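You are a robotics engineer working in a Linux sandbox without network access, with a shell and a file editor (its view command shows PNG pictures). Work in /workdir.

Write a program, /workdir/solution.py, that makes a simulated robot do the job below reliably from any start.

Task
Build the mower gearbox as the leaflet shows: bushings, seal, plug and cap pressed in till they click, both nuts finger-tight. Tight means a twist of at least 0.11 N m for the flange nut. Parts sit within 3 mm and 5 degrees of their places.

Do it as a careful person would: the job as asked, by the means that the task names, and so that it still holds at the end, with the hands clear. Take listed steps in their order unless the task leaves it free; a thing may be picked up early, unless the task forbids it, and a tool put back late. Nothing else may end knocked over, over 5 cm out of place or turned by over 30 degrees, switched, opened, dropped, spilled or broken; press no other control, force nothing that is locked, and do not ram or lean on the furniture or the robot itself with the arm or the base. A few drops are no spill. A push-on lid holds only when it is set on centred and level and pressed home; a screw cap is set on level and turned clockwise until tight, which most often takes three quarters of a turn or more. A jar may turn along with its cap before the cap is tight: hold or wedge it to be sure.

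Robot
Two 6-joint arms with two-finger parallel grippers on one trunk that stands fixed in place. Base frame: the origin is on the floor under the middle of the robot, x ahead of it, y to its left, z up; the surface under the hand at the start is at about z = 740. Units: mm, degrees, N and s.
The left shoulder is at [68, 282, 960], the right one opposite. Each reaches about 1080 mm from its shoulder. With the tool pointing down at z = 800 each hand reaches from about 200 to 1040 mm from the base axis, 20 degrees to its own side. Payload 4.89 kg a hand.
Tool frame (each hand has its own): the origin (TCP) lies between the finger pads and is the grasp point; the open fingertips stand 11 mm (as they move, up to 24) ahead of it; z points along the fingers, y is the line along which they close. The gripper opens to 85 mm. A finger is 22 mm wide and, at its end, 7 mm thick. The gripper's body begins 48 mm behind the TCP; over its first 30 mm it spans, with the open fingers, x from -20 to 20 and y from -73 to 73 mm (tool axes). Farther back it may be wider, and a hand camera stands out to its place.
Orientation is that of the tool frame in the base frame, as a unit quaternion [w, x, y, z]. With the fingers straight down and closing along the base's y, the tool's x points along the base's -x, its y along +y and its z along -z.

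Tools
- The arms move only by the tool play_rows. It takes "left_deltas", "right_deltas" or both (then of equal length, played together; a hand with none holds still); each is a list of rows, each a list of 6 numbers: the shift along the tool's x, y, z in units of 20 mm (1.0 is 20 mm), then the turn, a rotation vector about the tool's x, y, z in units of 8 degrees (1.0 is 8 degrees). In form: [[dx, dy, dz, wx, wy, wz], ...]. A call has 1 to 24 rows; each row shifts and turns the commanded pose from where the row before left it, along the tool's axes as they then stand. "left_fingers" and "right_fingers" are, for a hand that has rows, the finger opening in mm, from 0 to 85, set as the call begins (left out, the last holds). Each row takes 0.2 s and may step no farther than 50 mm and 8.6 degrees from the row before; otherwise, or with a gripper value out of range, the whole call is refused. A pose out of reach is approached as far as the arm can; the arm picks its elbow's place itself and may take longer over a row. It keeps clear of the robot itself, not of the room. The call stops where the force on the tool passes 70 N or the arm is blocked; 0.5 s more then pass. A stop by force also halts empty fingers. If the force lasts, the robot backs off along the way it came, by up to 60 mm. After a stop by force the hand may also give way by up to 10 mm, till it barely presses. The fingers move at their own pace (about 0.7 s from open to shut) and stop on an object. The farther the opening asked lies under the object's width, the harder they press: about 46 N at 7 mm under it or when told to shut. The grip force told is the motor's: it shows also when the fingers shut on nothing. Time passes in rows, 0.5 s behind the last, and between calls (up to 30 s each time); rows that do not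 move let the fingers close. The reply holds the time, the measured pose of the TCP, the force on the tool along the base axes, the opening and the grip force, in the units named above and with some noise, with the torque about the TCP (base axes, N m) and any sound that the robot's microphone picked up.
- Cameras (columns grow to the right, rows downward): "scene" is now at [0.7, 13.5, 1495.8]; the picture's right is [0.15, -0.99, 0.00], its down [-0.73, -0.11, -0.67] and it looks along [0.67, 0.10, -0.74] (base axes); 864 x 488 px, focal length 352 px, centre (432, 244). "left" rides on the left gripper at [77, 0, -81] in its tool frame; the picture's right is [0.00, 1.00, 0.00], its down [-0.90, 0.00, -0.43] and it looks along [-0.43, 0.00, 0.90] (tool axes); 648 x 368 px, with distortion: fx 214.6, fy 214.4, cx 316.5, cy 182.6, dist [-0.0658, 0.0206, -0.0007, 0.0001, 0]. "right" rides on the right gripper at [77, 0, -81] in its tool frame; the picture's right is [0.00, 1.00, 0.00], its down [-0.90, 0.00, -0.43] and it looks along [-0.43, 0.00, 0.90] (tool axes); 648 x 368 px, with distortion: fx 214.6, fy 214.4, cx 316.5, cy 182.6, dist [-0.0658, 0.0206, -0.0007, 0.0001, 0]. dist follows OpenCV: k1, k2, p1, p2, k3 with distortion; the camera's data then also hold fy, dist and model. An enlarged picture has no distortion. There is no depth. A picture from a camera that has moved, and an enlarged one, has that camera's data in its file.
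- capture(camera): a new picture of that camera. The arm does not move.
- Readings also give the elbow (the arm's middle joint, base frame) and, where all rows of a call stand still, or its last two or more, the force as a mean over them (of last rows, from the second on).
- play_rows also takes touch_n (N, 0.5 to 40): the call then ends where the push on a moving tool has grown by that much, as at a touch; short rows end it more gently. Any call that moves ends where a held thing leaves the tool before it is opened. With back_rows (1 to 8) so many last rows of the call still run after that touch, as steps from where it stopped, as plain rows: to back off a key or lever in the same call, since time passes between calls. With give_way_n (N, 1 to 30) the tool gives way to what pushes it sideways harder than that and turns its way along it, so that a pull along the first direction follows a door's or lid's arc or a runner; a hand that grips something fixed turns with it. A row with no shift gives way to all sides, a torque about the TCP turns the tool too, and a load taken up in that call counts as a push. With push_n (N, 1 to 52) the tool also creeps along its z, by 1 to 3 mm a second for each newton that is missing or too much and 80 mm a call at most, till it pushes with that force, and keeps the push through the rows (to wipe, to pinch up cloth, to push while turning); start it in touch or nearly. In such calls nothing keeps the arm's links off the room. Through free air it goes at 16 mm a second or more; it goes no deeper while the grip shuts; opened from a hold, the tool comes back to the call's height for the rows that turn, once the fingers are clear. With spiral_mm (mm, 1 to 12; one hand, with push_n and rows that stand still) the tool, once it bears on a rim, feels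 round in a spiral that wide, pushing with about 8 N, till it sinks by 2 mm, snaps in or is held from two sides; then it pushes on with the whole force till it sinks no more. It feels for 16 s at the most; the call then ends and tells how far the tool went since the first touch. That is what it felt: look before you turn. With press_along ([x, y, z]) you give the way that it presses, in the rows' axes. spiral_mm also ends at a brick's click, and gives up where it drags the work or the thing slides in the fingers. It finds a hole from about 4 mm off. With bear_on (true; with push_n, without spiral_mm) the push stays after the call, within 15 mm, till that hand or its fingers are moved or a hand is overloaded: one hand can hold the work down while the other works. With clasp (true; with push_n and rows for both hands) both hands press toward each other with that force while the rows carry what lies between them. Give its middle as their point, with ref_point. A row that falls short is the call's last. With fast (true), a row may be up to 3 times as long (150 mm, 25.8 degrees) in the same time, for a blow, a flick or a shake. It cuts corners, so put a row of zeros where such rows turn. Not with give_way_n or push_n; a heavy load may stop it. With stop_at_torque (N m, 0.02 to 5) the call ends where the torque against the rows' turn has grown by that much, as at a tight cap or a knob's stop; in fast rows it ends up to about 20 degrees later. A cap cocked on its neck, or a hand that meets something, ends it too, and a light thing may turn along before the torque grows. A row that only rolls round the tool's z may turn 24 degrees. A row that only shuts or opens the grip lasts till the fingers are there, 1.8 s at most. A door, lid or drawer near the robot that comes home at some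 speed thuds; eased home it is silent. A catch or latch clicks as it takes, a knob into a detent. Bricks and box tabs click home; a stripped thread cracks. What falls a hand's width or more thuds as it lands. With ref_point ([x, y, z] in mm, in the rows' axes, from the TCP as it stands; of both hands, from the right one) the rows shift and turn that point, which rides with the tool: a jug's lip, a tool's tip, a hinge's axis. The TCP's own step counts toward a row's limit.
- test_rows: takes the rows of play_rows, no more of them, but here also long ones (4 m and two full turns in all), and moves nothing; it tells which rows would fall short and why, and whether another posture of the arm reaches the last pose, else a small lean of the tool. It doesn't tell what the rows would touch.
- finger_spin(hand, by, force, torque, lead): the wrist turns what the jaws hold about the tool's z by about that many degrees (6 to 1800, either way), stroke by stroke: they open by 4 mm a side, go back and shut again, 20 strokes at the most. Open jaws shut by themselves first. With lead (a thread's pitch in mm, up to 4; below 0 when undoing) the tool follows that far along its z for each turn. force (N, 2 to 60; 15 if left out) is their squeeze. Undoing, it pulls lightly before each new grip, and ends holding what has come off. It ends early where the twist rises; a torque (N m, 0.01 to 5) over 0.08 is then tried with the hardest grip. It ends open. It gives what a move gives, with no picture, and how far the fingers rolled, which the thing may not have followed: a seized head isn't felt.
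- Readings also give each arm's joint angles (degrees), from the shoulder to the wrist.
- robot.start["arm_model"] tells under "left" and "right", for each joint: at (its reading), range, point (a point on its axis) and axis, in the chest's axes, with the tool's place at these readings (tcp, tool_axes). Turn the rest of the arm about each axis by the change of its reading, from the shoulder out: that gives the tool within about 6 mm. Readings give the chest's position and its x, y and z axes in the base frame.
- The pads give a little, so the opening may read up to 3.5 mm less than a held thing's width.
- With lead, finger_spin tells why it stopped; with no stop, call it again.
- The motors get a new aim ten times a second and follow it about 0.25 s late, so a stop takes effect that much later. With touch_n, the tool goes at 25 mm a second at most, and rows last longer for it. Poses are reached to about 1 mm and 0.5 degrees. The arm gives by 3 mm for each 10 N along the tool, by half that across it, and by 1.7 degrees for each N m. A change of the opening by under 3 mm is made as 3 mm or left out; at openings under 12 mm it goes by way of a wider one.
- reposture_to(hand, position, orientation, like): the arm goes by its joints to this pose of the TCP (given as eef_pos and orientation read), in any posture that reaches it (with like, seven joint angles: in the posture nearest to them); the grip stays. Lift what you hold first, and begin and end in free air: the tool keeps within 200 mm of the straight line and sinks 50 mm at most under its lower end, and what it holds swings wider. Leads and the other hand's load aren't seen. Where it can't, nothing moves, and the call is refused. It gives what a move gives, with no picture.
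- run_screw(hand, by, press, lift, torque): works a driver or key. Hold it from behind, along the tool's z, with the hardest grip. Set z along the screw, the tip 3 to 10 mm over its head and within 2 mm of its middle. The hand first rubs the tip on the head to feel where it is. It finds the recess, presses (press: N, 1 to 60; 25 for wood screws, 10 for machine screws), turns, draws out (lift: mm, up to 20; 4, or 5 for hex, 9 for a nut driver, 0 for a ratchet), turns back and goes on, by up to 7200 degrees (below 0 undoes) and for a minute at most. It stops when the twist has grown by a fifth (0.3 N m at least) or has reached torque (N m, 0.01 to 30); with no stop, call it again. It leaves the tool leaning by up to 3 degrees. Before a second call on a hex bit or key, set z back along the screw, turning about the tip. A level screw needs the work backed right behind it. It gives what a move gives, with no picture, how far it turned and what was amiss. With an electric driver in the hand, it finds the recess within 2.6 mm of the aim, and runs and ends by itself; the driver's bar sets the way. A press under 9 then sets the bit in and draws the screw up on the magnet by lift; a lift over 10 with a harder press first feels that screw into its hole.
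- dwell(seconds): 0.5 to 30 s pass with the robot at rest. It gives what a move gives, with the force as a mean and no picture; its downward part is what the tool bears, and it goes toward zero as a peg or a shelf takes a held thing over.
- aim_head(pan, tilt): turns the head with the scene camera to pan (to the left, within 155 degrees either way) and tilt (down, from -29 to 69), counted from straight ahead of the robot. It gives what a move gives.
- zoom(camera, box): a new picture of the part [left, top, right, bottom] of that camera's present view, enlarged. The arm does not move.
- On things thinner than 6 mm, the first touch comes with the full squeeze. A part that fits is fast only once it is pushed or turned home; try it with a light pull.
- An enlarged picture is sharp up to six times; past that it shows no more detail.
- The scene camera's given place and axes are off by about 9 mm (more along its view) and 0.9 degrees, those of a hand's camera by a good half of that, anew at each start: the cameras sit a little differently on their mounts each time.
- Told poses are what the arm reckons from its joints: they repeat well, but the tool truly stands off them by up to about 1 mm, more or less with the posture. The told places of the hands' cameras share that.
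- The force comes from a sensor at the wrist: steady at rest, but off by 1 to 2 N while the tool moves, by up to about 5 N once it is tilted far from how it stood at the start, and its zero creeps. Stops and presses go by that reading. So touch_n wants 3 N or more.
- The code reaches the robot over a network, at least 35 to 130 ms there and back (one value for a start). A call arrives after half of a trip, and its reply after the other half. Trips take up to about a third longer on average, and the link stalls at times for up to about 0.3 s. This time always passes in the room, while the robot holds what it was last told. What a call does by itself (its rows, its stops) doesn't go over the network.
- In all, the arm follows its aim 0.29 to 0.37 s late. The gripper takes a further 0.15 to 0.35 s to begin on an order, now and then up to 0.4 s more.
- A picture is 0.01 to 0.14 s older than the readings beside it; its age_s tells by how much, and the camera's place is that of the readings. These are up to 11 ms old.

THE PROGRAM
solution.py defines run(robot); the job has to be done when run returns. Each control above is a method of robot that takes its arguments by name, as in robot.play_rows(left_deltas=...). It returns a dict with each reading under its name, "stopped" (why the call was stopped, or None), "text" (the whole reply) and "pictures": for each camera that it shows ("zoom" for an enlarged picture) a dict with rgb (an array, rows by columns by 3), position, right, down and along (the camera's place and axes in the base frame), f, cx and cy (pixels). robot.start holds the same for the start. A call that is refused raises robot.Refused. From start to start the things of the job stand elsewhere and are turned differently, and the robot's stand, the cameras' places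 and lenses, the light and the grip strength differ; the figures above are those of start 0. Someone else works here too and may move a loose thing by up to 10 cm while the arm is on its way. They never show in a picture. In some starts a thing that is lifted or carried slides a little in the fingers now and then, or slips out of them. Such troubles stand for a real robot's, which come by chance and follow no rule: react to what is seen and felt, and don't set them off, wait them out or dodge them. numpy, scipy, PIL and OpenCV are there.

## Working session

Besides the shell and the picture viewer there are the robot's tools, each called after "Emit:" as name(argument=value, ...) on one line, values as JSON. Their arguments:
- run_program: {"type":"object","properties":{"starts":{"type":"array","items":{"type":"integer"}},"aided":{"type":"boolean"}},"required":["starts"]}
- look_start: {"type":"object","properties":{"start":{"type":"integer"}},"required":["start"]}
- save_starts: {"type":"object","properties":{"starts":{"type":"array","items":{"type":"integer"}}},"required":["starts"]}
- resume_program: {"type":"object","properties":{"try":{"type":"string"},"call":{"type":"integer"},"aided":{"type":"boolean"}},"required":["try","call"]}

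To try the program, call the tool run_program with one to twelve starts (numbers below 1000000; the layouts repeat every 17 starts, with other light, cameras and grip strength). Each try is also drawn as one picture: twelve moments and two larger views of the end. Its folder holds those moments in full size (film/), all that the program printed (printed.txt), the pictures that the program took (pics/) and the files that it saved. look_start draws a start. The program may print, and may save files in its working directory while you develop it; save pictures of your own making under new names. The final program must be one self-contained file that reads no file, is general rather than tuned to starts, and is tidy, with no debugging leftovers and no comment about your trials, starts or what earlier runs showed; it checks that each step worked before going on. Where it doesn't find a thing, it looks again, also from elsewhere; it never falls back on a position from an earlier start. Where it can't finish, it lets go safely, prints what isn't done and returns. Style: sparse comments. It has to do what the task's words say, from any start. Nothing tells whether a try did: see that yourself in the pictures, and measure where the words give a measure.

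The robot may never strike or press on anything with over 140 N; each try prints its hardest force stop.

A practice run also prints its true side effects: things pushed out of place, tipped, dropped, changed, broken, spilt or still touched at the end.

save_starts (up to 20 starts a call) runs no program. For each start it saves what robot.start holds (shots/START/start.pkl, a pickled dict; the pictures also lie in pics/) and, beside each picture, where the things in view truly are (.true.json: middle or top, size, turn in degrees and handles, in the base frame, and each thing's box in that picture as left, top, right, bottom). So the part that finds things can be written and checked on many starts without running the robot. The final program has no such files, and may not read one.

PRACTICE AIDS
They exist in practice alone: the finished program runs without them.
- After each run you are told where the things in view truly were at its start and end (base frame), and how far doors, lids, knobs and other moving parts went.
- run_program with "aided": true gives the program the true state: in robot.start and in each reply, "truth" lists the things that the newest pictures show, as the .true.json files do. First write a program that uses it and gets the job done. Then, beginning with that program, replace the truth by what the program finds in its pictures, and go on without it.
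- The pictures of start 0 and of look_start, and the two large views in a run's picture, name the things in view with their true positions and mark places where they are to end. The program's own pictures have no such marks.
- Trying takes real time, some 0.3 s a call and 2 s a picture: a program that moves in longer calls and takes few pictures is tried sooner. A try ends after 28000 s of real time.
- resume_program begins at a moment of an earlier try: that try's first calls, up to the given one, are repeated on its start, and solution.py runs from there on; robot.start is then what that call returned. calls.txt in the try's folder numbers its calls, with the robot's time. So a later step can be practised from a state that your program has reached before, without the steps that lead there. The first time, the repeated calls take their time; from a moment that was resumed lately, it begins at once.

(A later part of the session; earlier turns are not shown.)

Emit:
run_program(starts=[77,78,79,80,81,82,83,84,85,86,87,88], aided=true)

```text
start 77: the program ran to its end; ended at 1748 s after 853 calls; force stops 0; side effects: none; picture: runs/026_start77/film.png
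truly, at the start (base frame, mm): gear case middle [700.0, -37.0, 775.0], turned 116.0 degrees; input shaft middle [733.0, 362.0, 786.0], turned 27.0 degrees; idler shaft middle [725.0, 215.0, 773.0], turned -90.0 degrees; cluster gear middle [492.0, -186.0, 756.0], turned -159.0 degrees; output gear middle [429.0, 90.0, 784.0], turned 149.0 degrees; dowel pin middle [790.0, 284.0, 750.0], turned -52.0 degrees; dowel pin middle [520.0, 155.0, 750.0], turned 166.0 degrees; gear cover middle [693.0, -240.0, 762.0], turned 30.0 degrees; drive pulley middle [589.0, 124.0, 747.0], turned 17.0 degrees; bronze bushing middle [533.0, -12.0, 746.0], turned -155.0 degrees; bronze bushing middle [444.0, -48.0, 746.0], turned 89.0 degrees; bronze bushing middle [436.0, 359.0, 746.0], turned 152.0 degrees; flange nut middle [551.0, 61.0, 746.0], turned 50.0 degrees; flange nut middle [579.0, 21.0, 746.0], turned -32.0 degrees; oil seal middle [458.0, -275.0, 744.0], turned 148.0 degrees; vent plug middle [733.0, -377.0, 749.0], turned 169.0 degrees
truly, at the end (base frame, mm): gear case middle [701.0, -37.0, 775.0], turned 116.0 degrees; input shaft middle [721.0, -77.0, 789.0], turned -32.0 degrees; idler shaft middle [704.0, -43.0, 770.0], turned -153.0 degrees; cluster gear middle [704.0, -43.0, 772.0], turned 129.0 degrees; output gear middle [687.0, -9.0, 787.0], turned 110.0 degrees; dowel pin middle [761.0, -94.0, 764.0], turned -115.0 degrees; dowel pin middle [641.0, 21.0, 764.0], turned 129.0 degrees; gear cover middle [701.0, -36.0, 787.0], turned 116.0 degrees; drive pulley middle [721.0, -77.0, 817.0], turned -32.0 degrees; bronze bushing middle [721.0, -77.0, 750.0], turned 171.0 degrees; flange nut middle [691.0, 46.0, 810.0], turned 147.0 degrees; flange nut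 middle [710.0, -119.0, 810.0], turned -93.0 degrees; oil seal middle [687.0, -9.0, 813.0], turned 84.0 degrees; vent plug middle [704.0, -43.0, 810.0], turned 31.0 degrees; push cap middle [721.0, -77.0, 831.0], turned -40.0 degrees; pivot nut middle [560.0, 450.0, 748.0], turned -90.0 degrees
The gearbox is built.
troubles: ['a move ended early: stopped in row 10 (left hand): the held th', 'the bushing is not where it was', 'the bushing is not where it was', 'a move ended early: stopped in row 4 (left hand): the held thi', 'the bushing was not found', 'injected slip', 'a move ended early: stopped in row 8 (left hand): the held thi', 'injected slip', 'injected slip', 'a move ended early: stopped in row 13 (right hand): the held t']

start 78: the program ran to its end; ended at 1364 s after 735 calls; force stops 0; side effects: none; picture: runs/026_start78/film.png
truly, at the start (base frame, mm): gear case middle [914.0, 2.0, 775.0], turned -111.0 degrees; input shaft middle [1060.0, 240.0, 786.0], turned -44.0 degrees; idler shaft middle [925.0, 215.0, 773.0], turned -90.0 degrees; cluster gear middle [625.0, -152.0, 756.0], turned -123.0 degrees; output gear middle [749.0, 175.0, 784.0], turned -32.0 degrees; dowel pin middle [825.0, -58.0, 750.0], turned 78.0 degrees; dowel pin middle [659.0, 215.0, 750.0], turned -67.0 degrees; gear cover middle [619.0, -342.0, 762.0], turned 174.0 degrees; drive pulley middle [962.0, 374.0, 747.0], turned -163.0 degrees; bronze bushing middle [699.0, -50.0, 746.0], turned 139.0 degrees; bronze bushing middle [783.0, 93.0, 746.0], turned 3.0 degrees; bronze bushing middle [743.0, 326.0, 746.0], turned 144.0 degrees; flange nut middle [731.0, -196.0, 746.0], turned 81.0 degrees; flange nut middle [939.0, -148.0, 746.0], turned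 -36.0 degrees; oil seal middle [765.0, 11.0, 744.0], turned 110.0 degrees; vent plug middle [805.0, -307.0, 749.0], turned -53.0 degrees
truly, at the end (base frame, mm): gear case middle [600.0, 101.0, 775.0], turned -111.0 degrees; input shaft middle [616.0, 143.0, 789.0], turned -6.0 degrees; idler shaft middle [603.0, 107.0, 770.0], turned -21.0 degrees; cluster gear middle [603.0, 107.0, 772.0], turned -76.0 degrees; output gear middle [589.0, 72.0, 787.0], turned -127.0 degrees; dowel pin middle [602.0, 184.0, 764.0], turned 147.0 degrees; dowel pin middle [598.0, 18.0, 764.0], turned 137.0 degrees; gear cover middle [600.0, 101.0, 787.0], turned -111.0 degrees; drive pulley middle [616.0, 143.0, 817.0], turned -126.0 degrees; bronze bushing middle [616.0, 143.0, 750.0], turned -167.0 degrees; bronze bushing middle [602.0, 107.0, 750.0], turned 42.0 degrees; bronze bushing middle [589.0, 72.0, 750.0], turned 25.0 degrees; flange nut middle [546.0, 38.0, 810.0], turned 39.0 degrees; flange nut middle [654.0, 163.0, 810.0], turned 38.0 degrees; oil seal middle [589.0, 72.0, 813.0], turned 14.0 degrees; vent plug middle [603.0, 107.0, 810.0], turned 148.0 degrees
The gearbox is built.
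troubles: ['injected slip', 'injected slip', 'injected slip', 'a move ended early: stopped in row 5 (right hand): the held th', 'injected slip']

start 79: the program ran to its end; ended at 1556 s after 641 calls; force stops 0; side effects: none; picture: runs/026_start79/film.png
truly, at the start (base frame, mm): gear case middle [527.0, 94.0, 775.0], turned -69.0 degrees; input shaft middle [817.0, 90.0, 786.0], turned 171.0 degrees; idler shaft middle [775.0, 265.0, 773.0], turned -90.0 degrees; cluster gear middle [470.0, -231.0, 756.0], turned -22.0 degrees; output gear middle [685.0, 50.0, 784.0], turned -129.0 degrees; dowel pin middle [775.0, 105.0, 750.0], turned -24.0 degrees; dowel pin middle [535.0, 249.0, 750.0], turned 114.0 degrees; gear cover middle [698.0, -168.0, 762.0], turned -5.0 degrees; drive pulley middle [517.0, 311.0, 747.0], turned 115.0 degrees; bronze bushing middle [648.0, 182.0, 746.0], turned 1.0 degrees; bronze bushing middle [579.0, 432.0, 746.0], turned 151.0 degrees; bronze bushing middle [625.0, 233.0, 746.0], turned -157.0 degrees; flange nut middle [479.0, -157.0, 746.0], turned 51.0 degrees; flange nut middle [595.0, -261.0, 746.0], turned -152.0 degrees; oil seal middle [824.0, -4.0, 744.0], turned 15.0 degrees; vent plug middle [825.0, -120.0, 749.0], turned -145.0 degrees
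truly, at the end (base frame, mm): gear case middle [528.0, 94.0, 775.0], turned -69.0 degrees; input shaft middle [512.0, 136.0, 789.0], turned 110.0 degrees; idler shaft middle [526.0, 100.0, 770.0], turned -159.0 degrees; output gear middle [539.0, 65.0, 787.0], turned -58.0 degrees; dowel pin middle [474.0, 157.0, 764.0], turned 34.0 degrees; dowel pin middle [582.0, 31.0, 764.0], turned 90.0 degrees; gear cover middle [528.0, 93.0, 787.0], turned -69.0 degrees; drive pulley middle [517.0, 311.0, 747.0], turned 115.0 degrees; bronze bushing middle [512.0, 136.0, 750.0], turned -54.0 degrees; bronze bushing middle [539.0, 65.0, 750.0], turned 66.0 degrees; bronze bushing middle [525.0, 100.0, 750.0], turned 178.0 degrees; flange nut middle [488.0, 62.0, 748.0], turned -18.0 degrees; flange nut middle [595.0, -261.0, 746.0], turned -152.0 degrees; oil seal middle [824.0, -4.0, 744.0], turned 15.0 degrees; vent plug middle [825.0, -120.0, 749.0], turned -145.0 degrees; push cap middle [728.0, 135.0, 746.0], turned 12.0 degrees
Stopped 10 the flange nut cannot be stood up
troubles: ['injected slip', 'injected slip', 'injected slip', 'a move ended early: stopped in row 5 (right hand): the held th', 'the flange nut cannot be stood up', 'the flange nut cannot be stood up', 'the flange nut cannot be stood up', 'the flange nut cannot be stood up', 'the flange nut cannot be stood up', 'the flange nut cannot be stood up']

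start 80: the program ran to its end; ended at 1230 s after 584 calls; force stops 0; side effects: none; picture: runs/026_start80/film.png
truly, at the start (base frame, mm): gear case middle [694.0, 74.0, 775.0], turned 82.0 degrees; input shaft middle [683.0, 342.0, 786.0], turned -167.0 degrees; idler shaft middle [925.0, 265.0, 773.0], turned -90.0 degrees; cluster gear middle [820.0, 62.0, 756.0], turned 44.0 degrees; output gear middle [962.0, 114.0, 784.0], turned 130.0 degrees; dowel pin middle [713.0, 219.0, 750.0], turned -162.0 degrees; dowel pin middle [980.0, 393.0, 750.0], turned 166.0 degrees; gear cover middle [922.0, -216.0, 762.0], turned 134.0 degrees; drive pulley middle [830.0, 423.0, 747.0], turned -13.0 degrees; bronze bushing middle [998.0, 228.0, 746.0], turned 62.0 degrees; bronze bushing middle [602.0, 48.0, 746.0], turned -163.0 degrees; bronze bushing middle [912.0, 42.0, 746.0], turned 143.0 degrees; flange nut middle [759.0, -153.0, 746.0], turned 38.0 degrees; flange nut middle [857.0, -14.0, 746.0], turned -97.0 degrees; oil seal middle [582.0, -225.0, 744.0], turned 46.0 degrees; vent plug middle [700.0, -371.0, 749.0], turned -48.0 degrees
truly, at the end (base frame, mm): gear case middle [695.0, 73.0, 775.0], turned 81.0 degrees; input shaft middle [688.0, 29.0, 789.0], turned -54.0 degrees; idler shaft middle [694.0, 66.0, 770.0], turned 172.0 degrees; cluster gear middle [694.0, 66.0, 772.0], turned 60.0 degrees; output gear middle [700.0, 104.0, 787.0], turned 63.0 degrees; dowel pin middle [679.0, 155.0, 764.0], turned -14.0 degrees; dowel pin middle [711.0, -8.0, 764.0], turned 141.0 degrees; gear cover middle [695.0, 74.0, 787.0], turned 81.0 degrees; drive pulley middle [688.0, 29.0, 817.0], turned 6.0 degrees; bronze bushing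 middle [700.0, 104.0, 750.0], turned 99.0 degrees; bronze bushing middle [688.0, 29.0, 750.0], turned 128.0 degrees; bronze bushing middle [694.0, 66.0, 750.0], turned 63.0 degrees; flange nut middle [734.0, 146.0, 810.0], turned 113.0 degrees; flange nut middle [656.0, 0.0, 810.0], turned -67.0 degrees; oil seal middle [700.0, 104.0, 813.0], turned 125.0 degrees; vent plug middle [694.0, 67.0, 810.0], turned 33.0 degrees
The gearbox is built.
troubles: ['injected slip', 'injected slip', 'injected slip', 'injected slip', 'injected slip']

start 81: the program ran to its end; ended at 1290 s after 636 calls; force stops 0; side effects: none; picture: runs/026_start81/film.png
truly, at the start (base frame, mm): gear case middle [534.0, 37.0, 775.0], turned -162.0 degrees; input shaft middle [522.0, 311.0, 786.0], turned 57.0 degrees; idler shaft middle [775.0, 365.0, 773.0], turned -90.0 degrees; cluster gear middle [656.0, 225.0, 756.0], turned 139.0 degrees; output gear middle [683.0, 332.0, 784.0], turned 7.0 degrees; dowel pin middle [587.0, 521.0, 750.0], turned -10.0 degrees; dowel pin middle [796.0, 78.0, 750.0], turned 24.0 degrees; gear cover middle [777.0, -48.0, 762.0], turned -80.0 degrees; drive pulley middle [807.0, 232.0, 747.0], turned -159.0 degrees; bronze bushing middle [555.0, 427.0, 746.0], turned 130.0 degrees; bronze bushing middle [690.0, 130.0, 746.0], turned 56.0 degrees; bronze bushing middle [659.0, 509.0, 746.0], turned -177.0 degrees; flange nut middle [751.0, 126.0, 746.0], turned -68.0 degrees; flange nut middle [614.0, -73.0, 746.0], turned 95.0 degrees; oil seal middle [572.0, -119.0, 744.0], turned -29.0 degrees; vent plug middle [676.0, 21.0, 749.0], turned -35.0 degrees
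truly, at the end (base frame, mm): gear case middle [533.0, 37.0, 775.0], turned -162.0 degrees; input shaft middle [576.0, 50.0, 789.0], turned 18.0 degrees; idler shaft middle [540.0, 39.0, 770.0], turned -72.0 degrees; cluster gear middle [540.0, 39.0, 772.0], turned 142.0 degrees; output gear middle [504.0, 27.0, 787.0], turned 16.0 degrees; dowel pin middle [599.0, 87.0, 764.0], turned 50.0 degrees; dowel pin middle [468.0, -14.0, 764.0], turned 101.0 degrees; gear cover middle [533.0, 36.0, 787.0], turned -162.0 degrees; drive pulley middle [576.0, 50.0, 817.0], turned -102.0 degrees; bronze bushing middle [540.0, 39.0, 750.0], turned 87.0 degrees; bronze bushing middle [576.0, 50.0, 750.0], turned 89.0 degrees; bronze bushing middle [504.0, 27.0, 750.0], turned 140.0 degrees; flange nut middle [616.0, 34.0, 810.0], turned -71.0 degrees; flange nut middle [451.0, 39.0, 810.0], turned -13.0 degrees; oil seal middle [504.0, 27.0, 813.0], turned -25.0 degrees; vent plug middle [540.0, 38.0, 810.0], turned -127.0 degrees
The gearbox is built.
troubles: ['injected slip', 'injected slip', 'injected slip', 'injected slip', 'injected slip']

start 82: the program ran to its end; ended at 1395 s after 558 calls; force stops 0; side effects: none; picture: runs/026_start82/film.png
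truly, at the start (base frame, mm): gear case middle [825.0, 48.0, 775.0], turned -107.0 degrees; input shaft middle [644.0, 161.0, 786.0], turned -38.0 degrees; idler shaft middle [875.0, 265.0, 773.0], turned -90.0 degrees; cluster gear middle [755.0, -346.0, 756.0], turned 8.0 degrees; output gear middle [595.0, 85.0, 784.0], turned -79.0 degrees; dowel pin middle [749.0, 237.0, 750.0], turned 146.0 degrees; dowel pin middle [715.0, 268.0, 750.0], turned -55.0 degrees; gear cover middle [825.0, -202.0, 762.0], turned -69.0 degrees; drive pulley middle [771.0, 314.0, 747.0], turned 105.0 degrees; bronze bushing middle [555.0, 241.0, 746.0], turned -82.0 degrees; bronze bushing middle [639.0, 218.0, 746.0], turned 89.0 degrees; bronze bushing middle [652.0, 275.0, 746.0], turned 99.0 degrees; flange nut middle [675.0, -212.0, 746.0], turned 113.0 degrees; flange nut middle [631.0, -32.0, 746.0], turned -79.0 degrees; oil seal middle [937.0, -230.0, 744.0], turned 149.0 degrees; vent plug middle [937.0, -114.0, 749.0], turned -120.0 degrees
truly, at the end (base frame, mm): gear case middle [731.0, -8.0, 775.0], turned -107.0 degrees; input shaft middle [745.0, 35.0, 789.0], turned -139.0 degrees; idler shaft middle [734.0, -1.0, 770.0], turned 162.0 degrees; cluster gear middle [734.0, -1.0, 772.0], turned 87.0 degrees; output gear middle [722.0, -38.0, 787.0], turned -169.0 degrees; dowel pin middle [736.0, -91.0, 764.0], turned 39.0 degrees; dowel pin middle [728.0, 75.0, 764.0], turned -163.0 degrees; gear cover middle [732.0, -8.0, 787.0], turned -107.0 degrees; drive pulley middle [771.0, 314.0, 747.0], turned 105.0 degrees; bronze bushing middle [722.0, -38.0, 750.0], turned 175.0 degrees; bronze bushing middle [745.0, 35.0, 750.0], turned 27.0 degrees; bronze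 bushing middle [734.0, -1.0, 750.0], turned -8.0 degrees; flange nut middle [668.0, -214.0, 746.0], turned 95.0 degrees; flange nut middle [686.0, 10.0, 748.0], turned 154.0 degrees; oil seal middle [937.0, -230.0, 744.0], turned 149.0 degrees; vent plug middle [937.0, -114.0, 749.0], turned -120.0 degrees
Stopped 10 the flange nut cannot be stood up
troubles: ['injected slip', 'injected slip', 'injected slip', 'the flange nut cannot be stood up', 'the flange nut cannot be stood up', 'the flange nut cannot be stood up', 'the flange nut cannot be stood up', 'the flange nut cannot be stood up', 'the flange nut cannot be stood up', 'the flange nut cannot be stood up']

start 83: the program ran to its end; ended at 1380 s after 795 calls; force stops 0; side effects: none; picture: runs/026_start83/film.png
truly, at the start (base frame, mm): gear case middle [584.0, -87.0, 775.0], turned -173.0 degrees; input shaft middle [912.0, 208.0, 786.0], turned 17.0 degrees; idler shaft middle [825.0, 165.0, 773.0], turned -90.0 degrees; cluster gear middle [831.0, -206.0, 756.0], turned 5.0 degrees; output gear middle [722.0, 108.0, 784.0], turned 143.0 degrees; dowel pin middle [811.0, -50.0, 750.0], turned -61.0 degrees; dowel pin middle [865.0, -18.0, 750.0], turned 131.0 degrees; gear cover middle [807.0, -365.0, 762.0], turned 98.0 degrees; drive pulley middle [562.0, 95.0, 747.0], turned 85.0 degrees; bronze bushing middle [879.0, 59.0, 746.0], turned 77.0 degrees; bronze bushing middle [747.0, -98.0, 746.0], turned 83.0 degrees; bronze bushing middle [680.0, 213.0, 746.0], turned -81.0 degrees; flange nut middle [711.0, -11.0, 746.0], turned -146.0 degrees; flange nut middle [858.0, -114.0, 746.0], turned 9.0 degrees; oil seal middle [649.0, -336.0, 744.0], turned -66.0 degrees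; vent plug middle [708.0, -367.0, 749.0], turned -2.0 degrees
truly, at the end (base frame, mm): gear case middle [580.0, -91.0, 775.0], turned -173.0 degrees; input shaft middle [625.0, -85.0, 789.0], turned 22.0 degrees; idler shaft middle [587.0, -90.0, 770.0], turned -49.0 degrees; cluster gear middle [587.0, -90.0, 772.0], turned 0.0 degrees; output gear middle [549.0, -95.0, 787.0], turned 163.0 degrees; dowel pin middle [506.0, -129.0, 764.0], turned -24.0 degrees; gear cover middle [580.0, -91.0, 787.0], turned -173.0 degrees; drive pulley middle [562.0, 95.0, 747.0], turned 85.0 degrees; bronze bushing middle [549.0, -95.0, 750.0], turned 99.0 degrees; bronze bushing middle [625.0, -85.0, 750.0], turned 76.0 degrees; bronze bushing middle [587.0, -90.0, 750.0], turned -73.0 degrees; flange nut middle [558.0, -48.0, 748.0], turned -177.0 degrees; flange nut middle [661.0, -109.0, 810.0], turned 38.0 degrees; oil seal middle [649.0, -336.0, 744.0], turned -66.0 degrees; vent plug middle [708.0, -367.0, 749.0], turned -2.0 degrees; push cap middle [614.0, -183.0, 746.0], turned 128.0 degrees
Stopped 11 the flange nut was not found
troubles: ['the idler shaft did not go in', 'the idler shaft did not go in', 'a move ended early: stopped in row 10 (right hand): the held t', 'injected slip', 'the flange nut was not found', 'the flange nut was not found', 'the flange nut was not found', 'the flange nut was not found', 'the flange nut was not found', 'the flange nut was not found']

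start 84: the program ran to its end; ended at 1240 s after 633 calls; force stops 0; side effects: none; picture: runs/026_start84/film.png
truly, at the start (base frame, mm): gear case middle [656.0, 57.0, 775.0], turned -84.0 degrees; input shaft middle [511.0, 315.0, 786.0], turned -130.0 degrees; idler shaft middle [775.0, 265.0, 773.0], turned -90.0 degrees; cluster gear middle [666.0, -137.0, 756.0], turned -18.0 degrees; output gear middle [808.0, 58.0, 784.0], turned 124.0 degrees; dowel pin middle [722.0, 438.0, 750.0], turned 55.0 degrees; dowel pin middle [839.0, 326.0, 750.0], turned -107.0 degrees; gear cover middle [776.0, -227.0, 762.0], turned 74.0 degrees; drive pulley middle [800.0, 142.0, 747.0], turned -74.0 degrees; bronze bushing middle [495.0, 95.0, 746.0], turned 28.0 degrees; bronze bushing middle [775.0, 424.0, 746.0], turned 87.0 degrees; bronze bushing middle [505.0, -49.0, 746.0], turned 27.0 degrees; flange nut middle [566.0, 73.0, 746.0], turned -143.0 degrees; flange nut middle [576.0, 32.0, 746.0], turned -152.0 degrees; oil seal middle [829.0, -34.0, 744.0], turned -176.0 degrees; vent plug middle [574.0, -129.0, 749.0], turned 67.0 degrees
truly, at the end (base frame, mm): gear case middle [657.0, 57.0, 775.0], turned -84.0 degrees; input shaft middle [653.0, 102.0, 789.0], turned -145.0 degrees; idler shaft middle [657.0, 64.0, 770.0], turned -173.0 degrees; cluster gear middle [657.0, 64.0, 772.0], turned 54.0 degrees; output gear middle [660.0, 26.0, 787.0], turned -163.0 degrees; dowel pin middle [622.0, 132.0, 764.0], turned 163.0 degrees; dowel pin middle [693.0, -18.0, 764.0], turned 153.0 degrees; gear cover middle [658.0, 57.0, 787.0], turned -84.0 degrees; drive pulley middle [653.0, 102.0, 817.0], turned 36.0 degrees; bronze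 bushing middle [653.0, 102.0, 750.0], turned -27.0 degrees; bronze bushing middle [656.0, 64.0, 750.0], turned 16.0 degrees; flange nut middle [637.0, -23.0, 810.0], turned 125.0 degrees; flange nut middle [677.0, 138.0, 810.0], turned -55.0 degrees; oil seal middle [661.0, 26.0, 813.0], turned -98.0 degrees; vent plug middle [657.0, 64.0, 810.0], turned -21.0 degrees; push cap middle [653.0, 102.0, 831.0], turned -123.0 degrees
The gearbox is built.
troubles: ['injected slip', 'the input shaft is not where it was', 'injected slip', 'injected slip', 'the vent plug is not where it was', 'injected slip', 'injected slip']

start 85: the program ran to its end; ended at 1148 s after 578 calls; force stops 0; side effects: none; picture: runs/026_start85/film.png
truly, at the start (base frame, mm): gear case middle [576.0, 249.0, 775.0], turned -85.0 degrees; input shaft middle [821.0, 218.0, 786.0], turned -161.0 degrees; idler shaft middle [825.0, 365.0, 773.0], turned -90.0 degrees; cluster gear middle [756.0, -200.0, 756.0], turned 165.0 degrees; output gear middle [825.0, 307.0, 790.0], turned -90.0 degrees; dowel pin middle [826.0, 525.0, 750.0], turned 39.0 degrees; dowel pin middle [705.0, 334.0, 750.0], turned -40.0 degrees; gear cover middle [811.0, -14.0, 762.0], turned 115.0 degrees; drive pulley middle [659.0, 539.0, 747.0], turned -35.0 degrees; bronze bushing middle [676.0, 283.0, 746.0], turned 116.0 degrees; bronze bushing middle [796.0, 163.0, 746.0], turned -30.0 degrees; bronze bushing middle [667.0, 409.0, 746.0], turned -155.0 degrees; flange nut middle [706.0, 196.0, 746.0], turned -11.0 degrees; flange nut middle [576.0, -153.0, 746.0], turned 65.0 degrees; oil seal middle [636.0, -36.0, 744.0], turned -114.0 degrees; vent plug middle [502.0, -55.0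, 749.0], turned 111.0 degrees
truly, at the end (base frame, mm): gear case middle [579.0, 252.0, 775.0], turned -84.0 degrees; input shaft middle [574.0, 296.0, 789.0], turned 142.0 degrees; idler shaft middle [578.0, 259.0, 770.0], turned 111.0 degrees; cluster gear middle [578.0, 258.0, 772.0], turned -132.0 degrees; output gear middle [582.0, 221.0, 787.0], turned -173.0 degrees; dowel pin middle [543.0, 326.0, 764.0], turned -59.0 degrees; dowel pin middle [615.0, 177.0, 764.0], turned -118.0 degrees; gear cover middle [579.0, 252.0, 787.0], turned -84.0 degrees; drive pulley middle [659.0, 539.0, 747.0], turned -35.0 degrees; bronze bushing middle [574.0, 296.0, 750.0], turned 31.0 degrees; bronze bushing middle [582.0, 221.0, 750.0], turned -144.0 degrees; bronze bushing middle [578.0, 259.0, 750.0], turned 108.0 degrees; flange nut middle [599.0, 332.0, 810.0], turned 66.0 degrees; flange nut middle [558.0, 171.0, 810.0], turned 125.0 degrees; oil seal middle [582.0, 220.0, 813.0], turned 57.0 degrees; vent plug middle [579.0, 259.0, 810.0], turned 29.0 degrees
Stopped 13 the oil seal did not click
troubles: ['injected slip', 'injected slip', 'injected slip', 'injected slip', 'the oil seal did not click', 'the oil seal did not click', 'the oil seal did not click', 'the oil seal did not click', 'the oil seal did not click', 'the oil seal did not click']

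start 86: the program ran to its end; ended at 1132 s after 588 calls; force stops 0; side effects: none; picture: runs/026_start86/film.png
truly, at the start (base frame, mm): gear case middle [770.0, 197.0, 775.0], turned -8.0 degrees; input shaft middle [940.0, 239.0, 786.0], turned 115.0 degrees; idler shaft middle [875.0, 365.0, 773.0], turned -90.0 degrees; cluster gear middle [612.0, -50.0, 756.0], turned 87.0 degrees; output gear middle [918.0, 146.0, 784.0], turned 172.0 degrees; dowel pin middle [676.0, 434.0, 750.0], turned -66.0 degrees; dowel pin middle [873.0, 521.0, 750.0], turned 109.0 degrees; gear cover middle [831.0, -147.0, 762.0], turned -128.0 degrees; drive pulley middle [707.0, 342.0, 747.0], turned -56.0 degrees; bronze bushing middle [796.0, 508.0, 746.0], turned -159.0 degrees; bronze bushing middle [731.0, 74.0, 746.0], turned -107.0 degrees; bronze bushing middle [826.0, 116.0, 746.0], turned 75.0 degrees; flange nut middle [686.0, -255.0, 746.0], turned -176.0 degrees; flange nut middle [779.0, 28.0, 746.0], turned -4.0 degrees; oil seal middle [937.0, 66.0, 744.0], turned 156.0 degrees; vent plug middle [721.0, 116.0, 749.0], turned 81.0 degrees
truly, at the end (base frame, mm): gear case middle [770.0, 197.0, 775.0], turned -8.0 degrees; input shaft middle [726.0, 204.0, 789.0], turned 96.0 degrees; idler shaft middle [764.0, 198.0, 770.0], turned -100.0 degrees; cluster gear middle [763.0, 198.0, 772.0], turned 123.0 degrees; output gear middle [801.0, 193.0, 787.0], turned -177.0 degrees; dowel pin middle [852.0, 214.0, 764.0], turned -87.0 degrees; dowel pin middle [690.0, 181.0, 764.0], turned 87.0 degrees; gear cover middle [770.0, 198.0, 787.0], turned -8.0 degrees; drive pulley middle [725.0, 204.0, 817.0], turned -84.0 degrees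; bronze bushing middle [801.0, 193.0, 750.0], turned 148.0 degrees; bronze bushing middle [764.0, 198.0, 750.0], turned -71.0 degrees; bronze bushing middle [726.0, 204.0, 750.0], turned -9.0 degrees; flange nut middle [844.0, 159.0, 810.0], turned -157.0 degrees; flange nut middle [697.0, 236.0, 810.0], turned 82.0 degrees; oil seal middle [801.0, 193.0, 813.0], turned 136.0 degrees; vent plug middle [763.0, 199.0, 810.0], turned -152.0 degrees
The gearbox is built.
troubles: ['a move ended early: stopped in row 8 (left hand): the held thi', 'injected slip', 'injected slip', 'injected slip', 'injected slip', 'injected slip', 'a move ended early: stopped in row 5 (left hand): the held thi']

start 87: the program ran to its end; ended at 1072 s after 549 calls; force stops 0; side effects: none; picture: runs/026_start87/film.png
truly, at the start (base frame, mm): gear case middle [855.0, -20.0, 775.0], turned -97.0 degrees; input shaft middle [550.0, 166.0, 786.0], turned -18.0 degrees; idler shaft middle [875.0, 215.0, 773.0], turned -90.0 degrees; cluster gear middle [670.0, -135.0, 756.0], turned 32.0 degrees; output gear middle [680.0, 117.0, 784.0], turned 129.0 degrees; dowel pin middle [722.0, 213.0, 750.0], turned 7.0 degrees; dowel pin middle [773.0, 138.0, 750.0], turned -45.0 degrees; gear cover middle [823.0, -266.0, 762.0], turned 90.0 degrees; drive pulley middle [792.0, 363.0, 747.0], turned 113.0 degrees; bronze bushing middle [937.0, 218.0, 746.0], turned -78.0 degrees; bronze bushing middle [522.0, 54.0, 746.0], turned 39.0 degrees; bronze bushing middle [985.0, 271.0, 746.0], turned -138.0 degrees; flange nut middle [550.0, -288.0, 746.0], turned -126.0 degrees; flange nut middle [684.0, -274.0, 746.0], turned 21.0 degrees; oil seal middle [604.0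, -209.0, 744.0], turned -17.0 degrees; vent plug middle [666.0, -1.0, 749.0], turned -105.0 degrees
truly, at the end (base frame, mm): gear case middle [587.0, -44.0, 775.0], turned -97.0 degrees; input shaft middle [592.0, 1.0, 789.0], turned -98.0 degrees; idler shaft middle [588.0, -37.0, 770.0], turned -125.0 degrees; cluster gear middle [588.0, -37.0, 772.0], turned 97.0 degrees; output gear middle [583.0, -75.0, 787.0], turned 49.0 degrees; dowel pin middle [568.0, 37.0, 764.0], turned -89.0 degrees; dowel pin middle [605.0, -125.0, 764.0], turned -165.0 degrees; gear cover middle [587.0, -44.0, 787.0], turned -96.0 degrees; drive pulley middle [591.0, 1.0, 817.0], turned 22.0 degrees; bronze bushing middle [588.0, -37.0, 750.0], turned -130.0 degrees; bronze bushing middle [592.0, 1.0, 750.0], turned -27.0 degrees; bronze bushing middle [583.0, -75.0, 750.0], turned 167.0 degrees; flange nut middle [624.0, 30.0, 810.0], turned -68.0 degrees; flange nut middle [549.0, -118.0, 810.0], turned 111.0 degrees; oil seal middle [583.0, -75.0, 813.0], turned 51.0 degrees; vent plug middle [588.0, -37.0, 810.0], turned -22.0 degrees
The gearbox is built.
troubles: ['injected slip', 'injected slip', 'injected slip', 'injected slip', 'a move ended early: stopped in row 5 (right hand): the held th']

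start 88: the program ran to its end; ended at 989 s after 532 calls; force stops 0; side effects: none; picture: runs/026_start88/film.png
truly, at the start (base frame, mm): gear case middle [608.0, 101.0, 775.0], turned -3.0 degrees; input shaft middle [907.0, 491.0, 786.0], turned -28.0 degrees; idler shaft middle [875.0, 365.0, 773.0], turned -90.0 degrees; cluster gear middle [738.0, -52.0, 756.0], turned -171.0 degrees; output gear middle [798.0, 82.0, 784.0], turned 149.0 degrees; dowel pin middle [865.0, 242.0, 750.0], turned -105.0 degrees; gear cover middle [840.0, -126.0, 762.0], turned 81.0 degrees; drive pulley middle [734.0, 296.0, 747.0], turned 45.0 degrees; bronze bushing middle [654.0, 448.0, 746.0], turned 37.0 degrees; bronze bushing middle [728.0, 179.0, 746.0], turned -73.0 degrees; bronze bushing middle [734.0, 435.0, 746.0], turned -145.0 degrees; flange nut middle [877.0, 102.0, 746.0], turned 69.0 degrees; flange nut middle [671.0, -131.0, 746.0], turned -66.0 degrees; oil seal middle [859.0, 179.0, 744.0], turned -130.0 degrees; vent plug middle [742.0, -215.0, 749.0], turned -38.0 degrees; push cap middle [759.0, 542.0, 746.0], turned 89.0 degrees
truly, at the end (base frame, mm): gear case middle [609.0, 100.0, 775.0], turned -3.0 degrees; input shaft middle [564.0, 102.0, 789.0], turned -48.0 degrees; idler shaft middle [602.0, 100.0, 770.0], turned -93.0 degrees; cluster gear middle [602.0, 100.0, 772.0], turned 170.0 degrees; output gear middle [640.0, 99.0, 787.0], turned 111.0 degrees; dowel pin middle [689.0, 124.0, 764.0], turned -33.0 degrees; gear cover middle [609.0, 100.0, 787.0], turned -3.0 degrees; drive pulley middle [564.0, 102.0, 817.0], turned 12.0 degrees; bronze bushing middle [602.0, 100.0, 750.0], turned 16.0 degrees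; bronze bushing middle [564.0, 102.0, 750.0], turned -60.0 degrees; bronze bushing middle [640.0, 99.0, 750.0], turned -164.0 degrees; flange nut middle [686.0, 68.0, 810.0], turned 87.0 degrees; flange nut middle [533.0, 132.0, 810.0], turned -92.0 degrees; oil seal middle [640.0, 99.0, 813.0], turned -117.0 degrees; vent plug middle [602.0, 100.0, 810.0], turned 152.0 degrees; push cap middle [564.0, 102.0, 831.0], turned 11.0 degrees
The gearbox is built.
troubles: ['injected slip', 'injected slip', 'injected slip', 'injected slip']
```

```bash
cd /workdir; ls; ls runs | tail -30; wc -l dev/src/*
```

```text
dev
pics
runs
shots
solution.py
start0
023_start70
023_start71
023_start72
023_start73
023_start76
024_start77
024_start78
024_start79
024_start80
024_start81
024_start82
024_start83
024_start84
024_start85
024_start86
024_start87
024_start88
025_start79
026_start77
026_start78
026_start79
026_start80
026_start81
026_start82
026_start83
026_start84
026_start85
026_start86
026_start87
026_start88
    82 dev/src/10_geometry.py
   274 dev/src/20_shapes.py
   383 dev/src/30_vision.py
   206 dev/src/40_hand.py
   247 dev/src/50_bench.py
   652 dev/src/60_worker.py
   361 dev/src/70_job.py
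  2205 total
```

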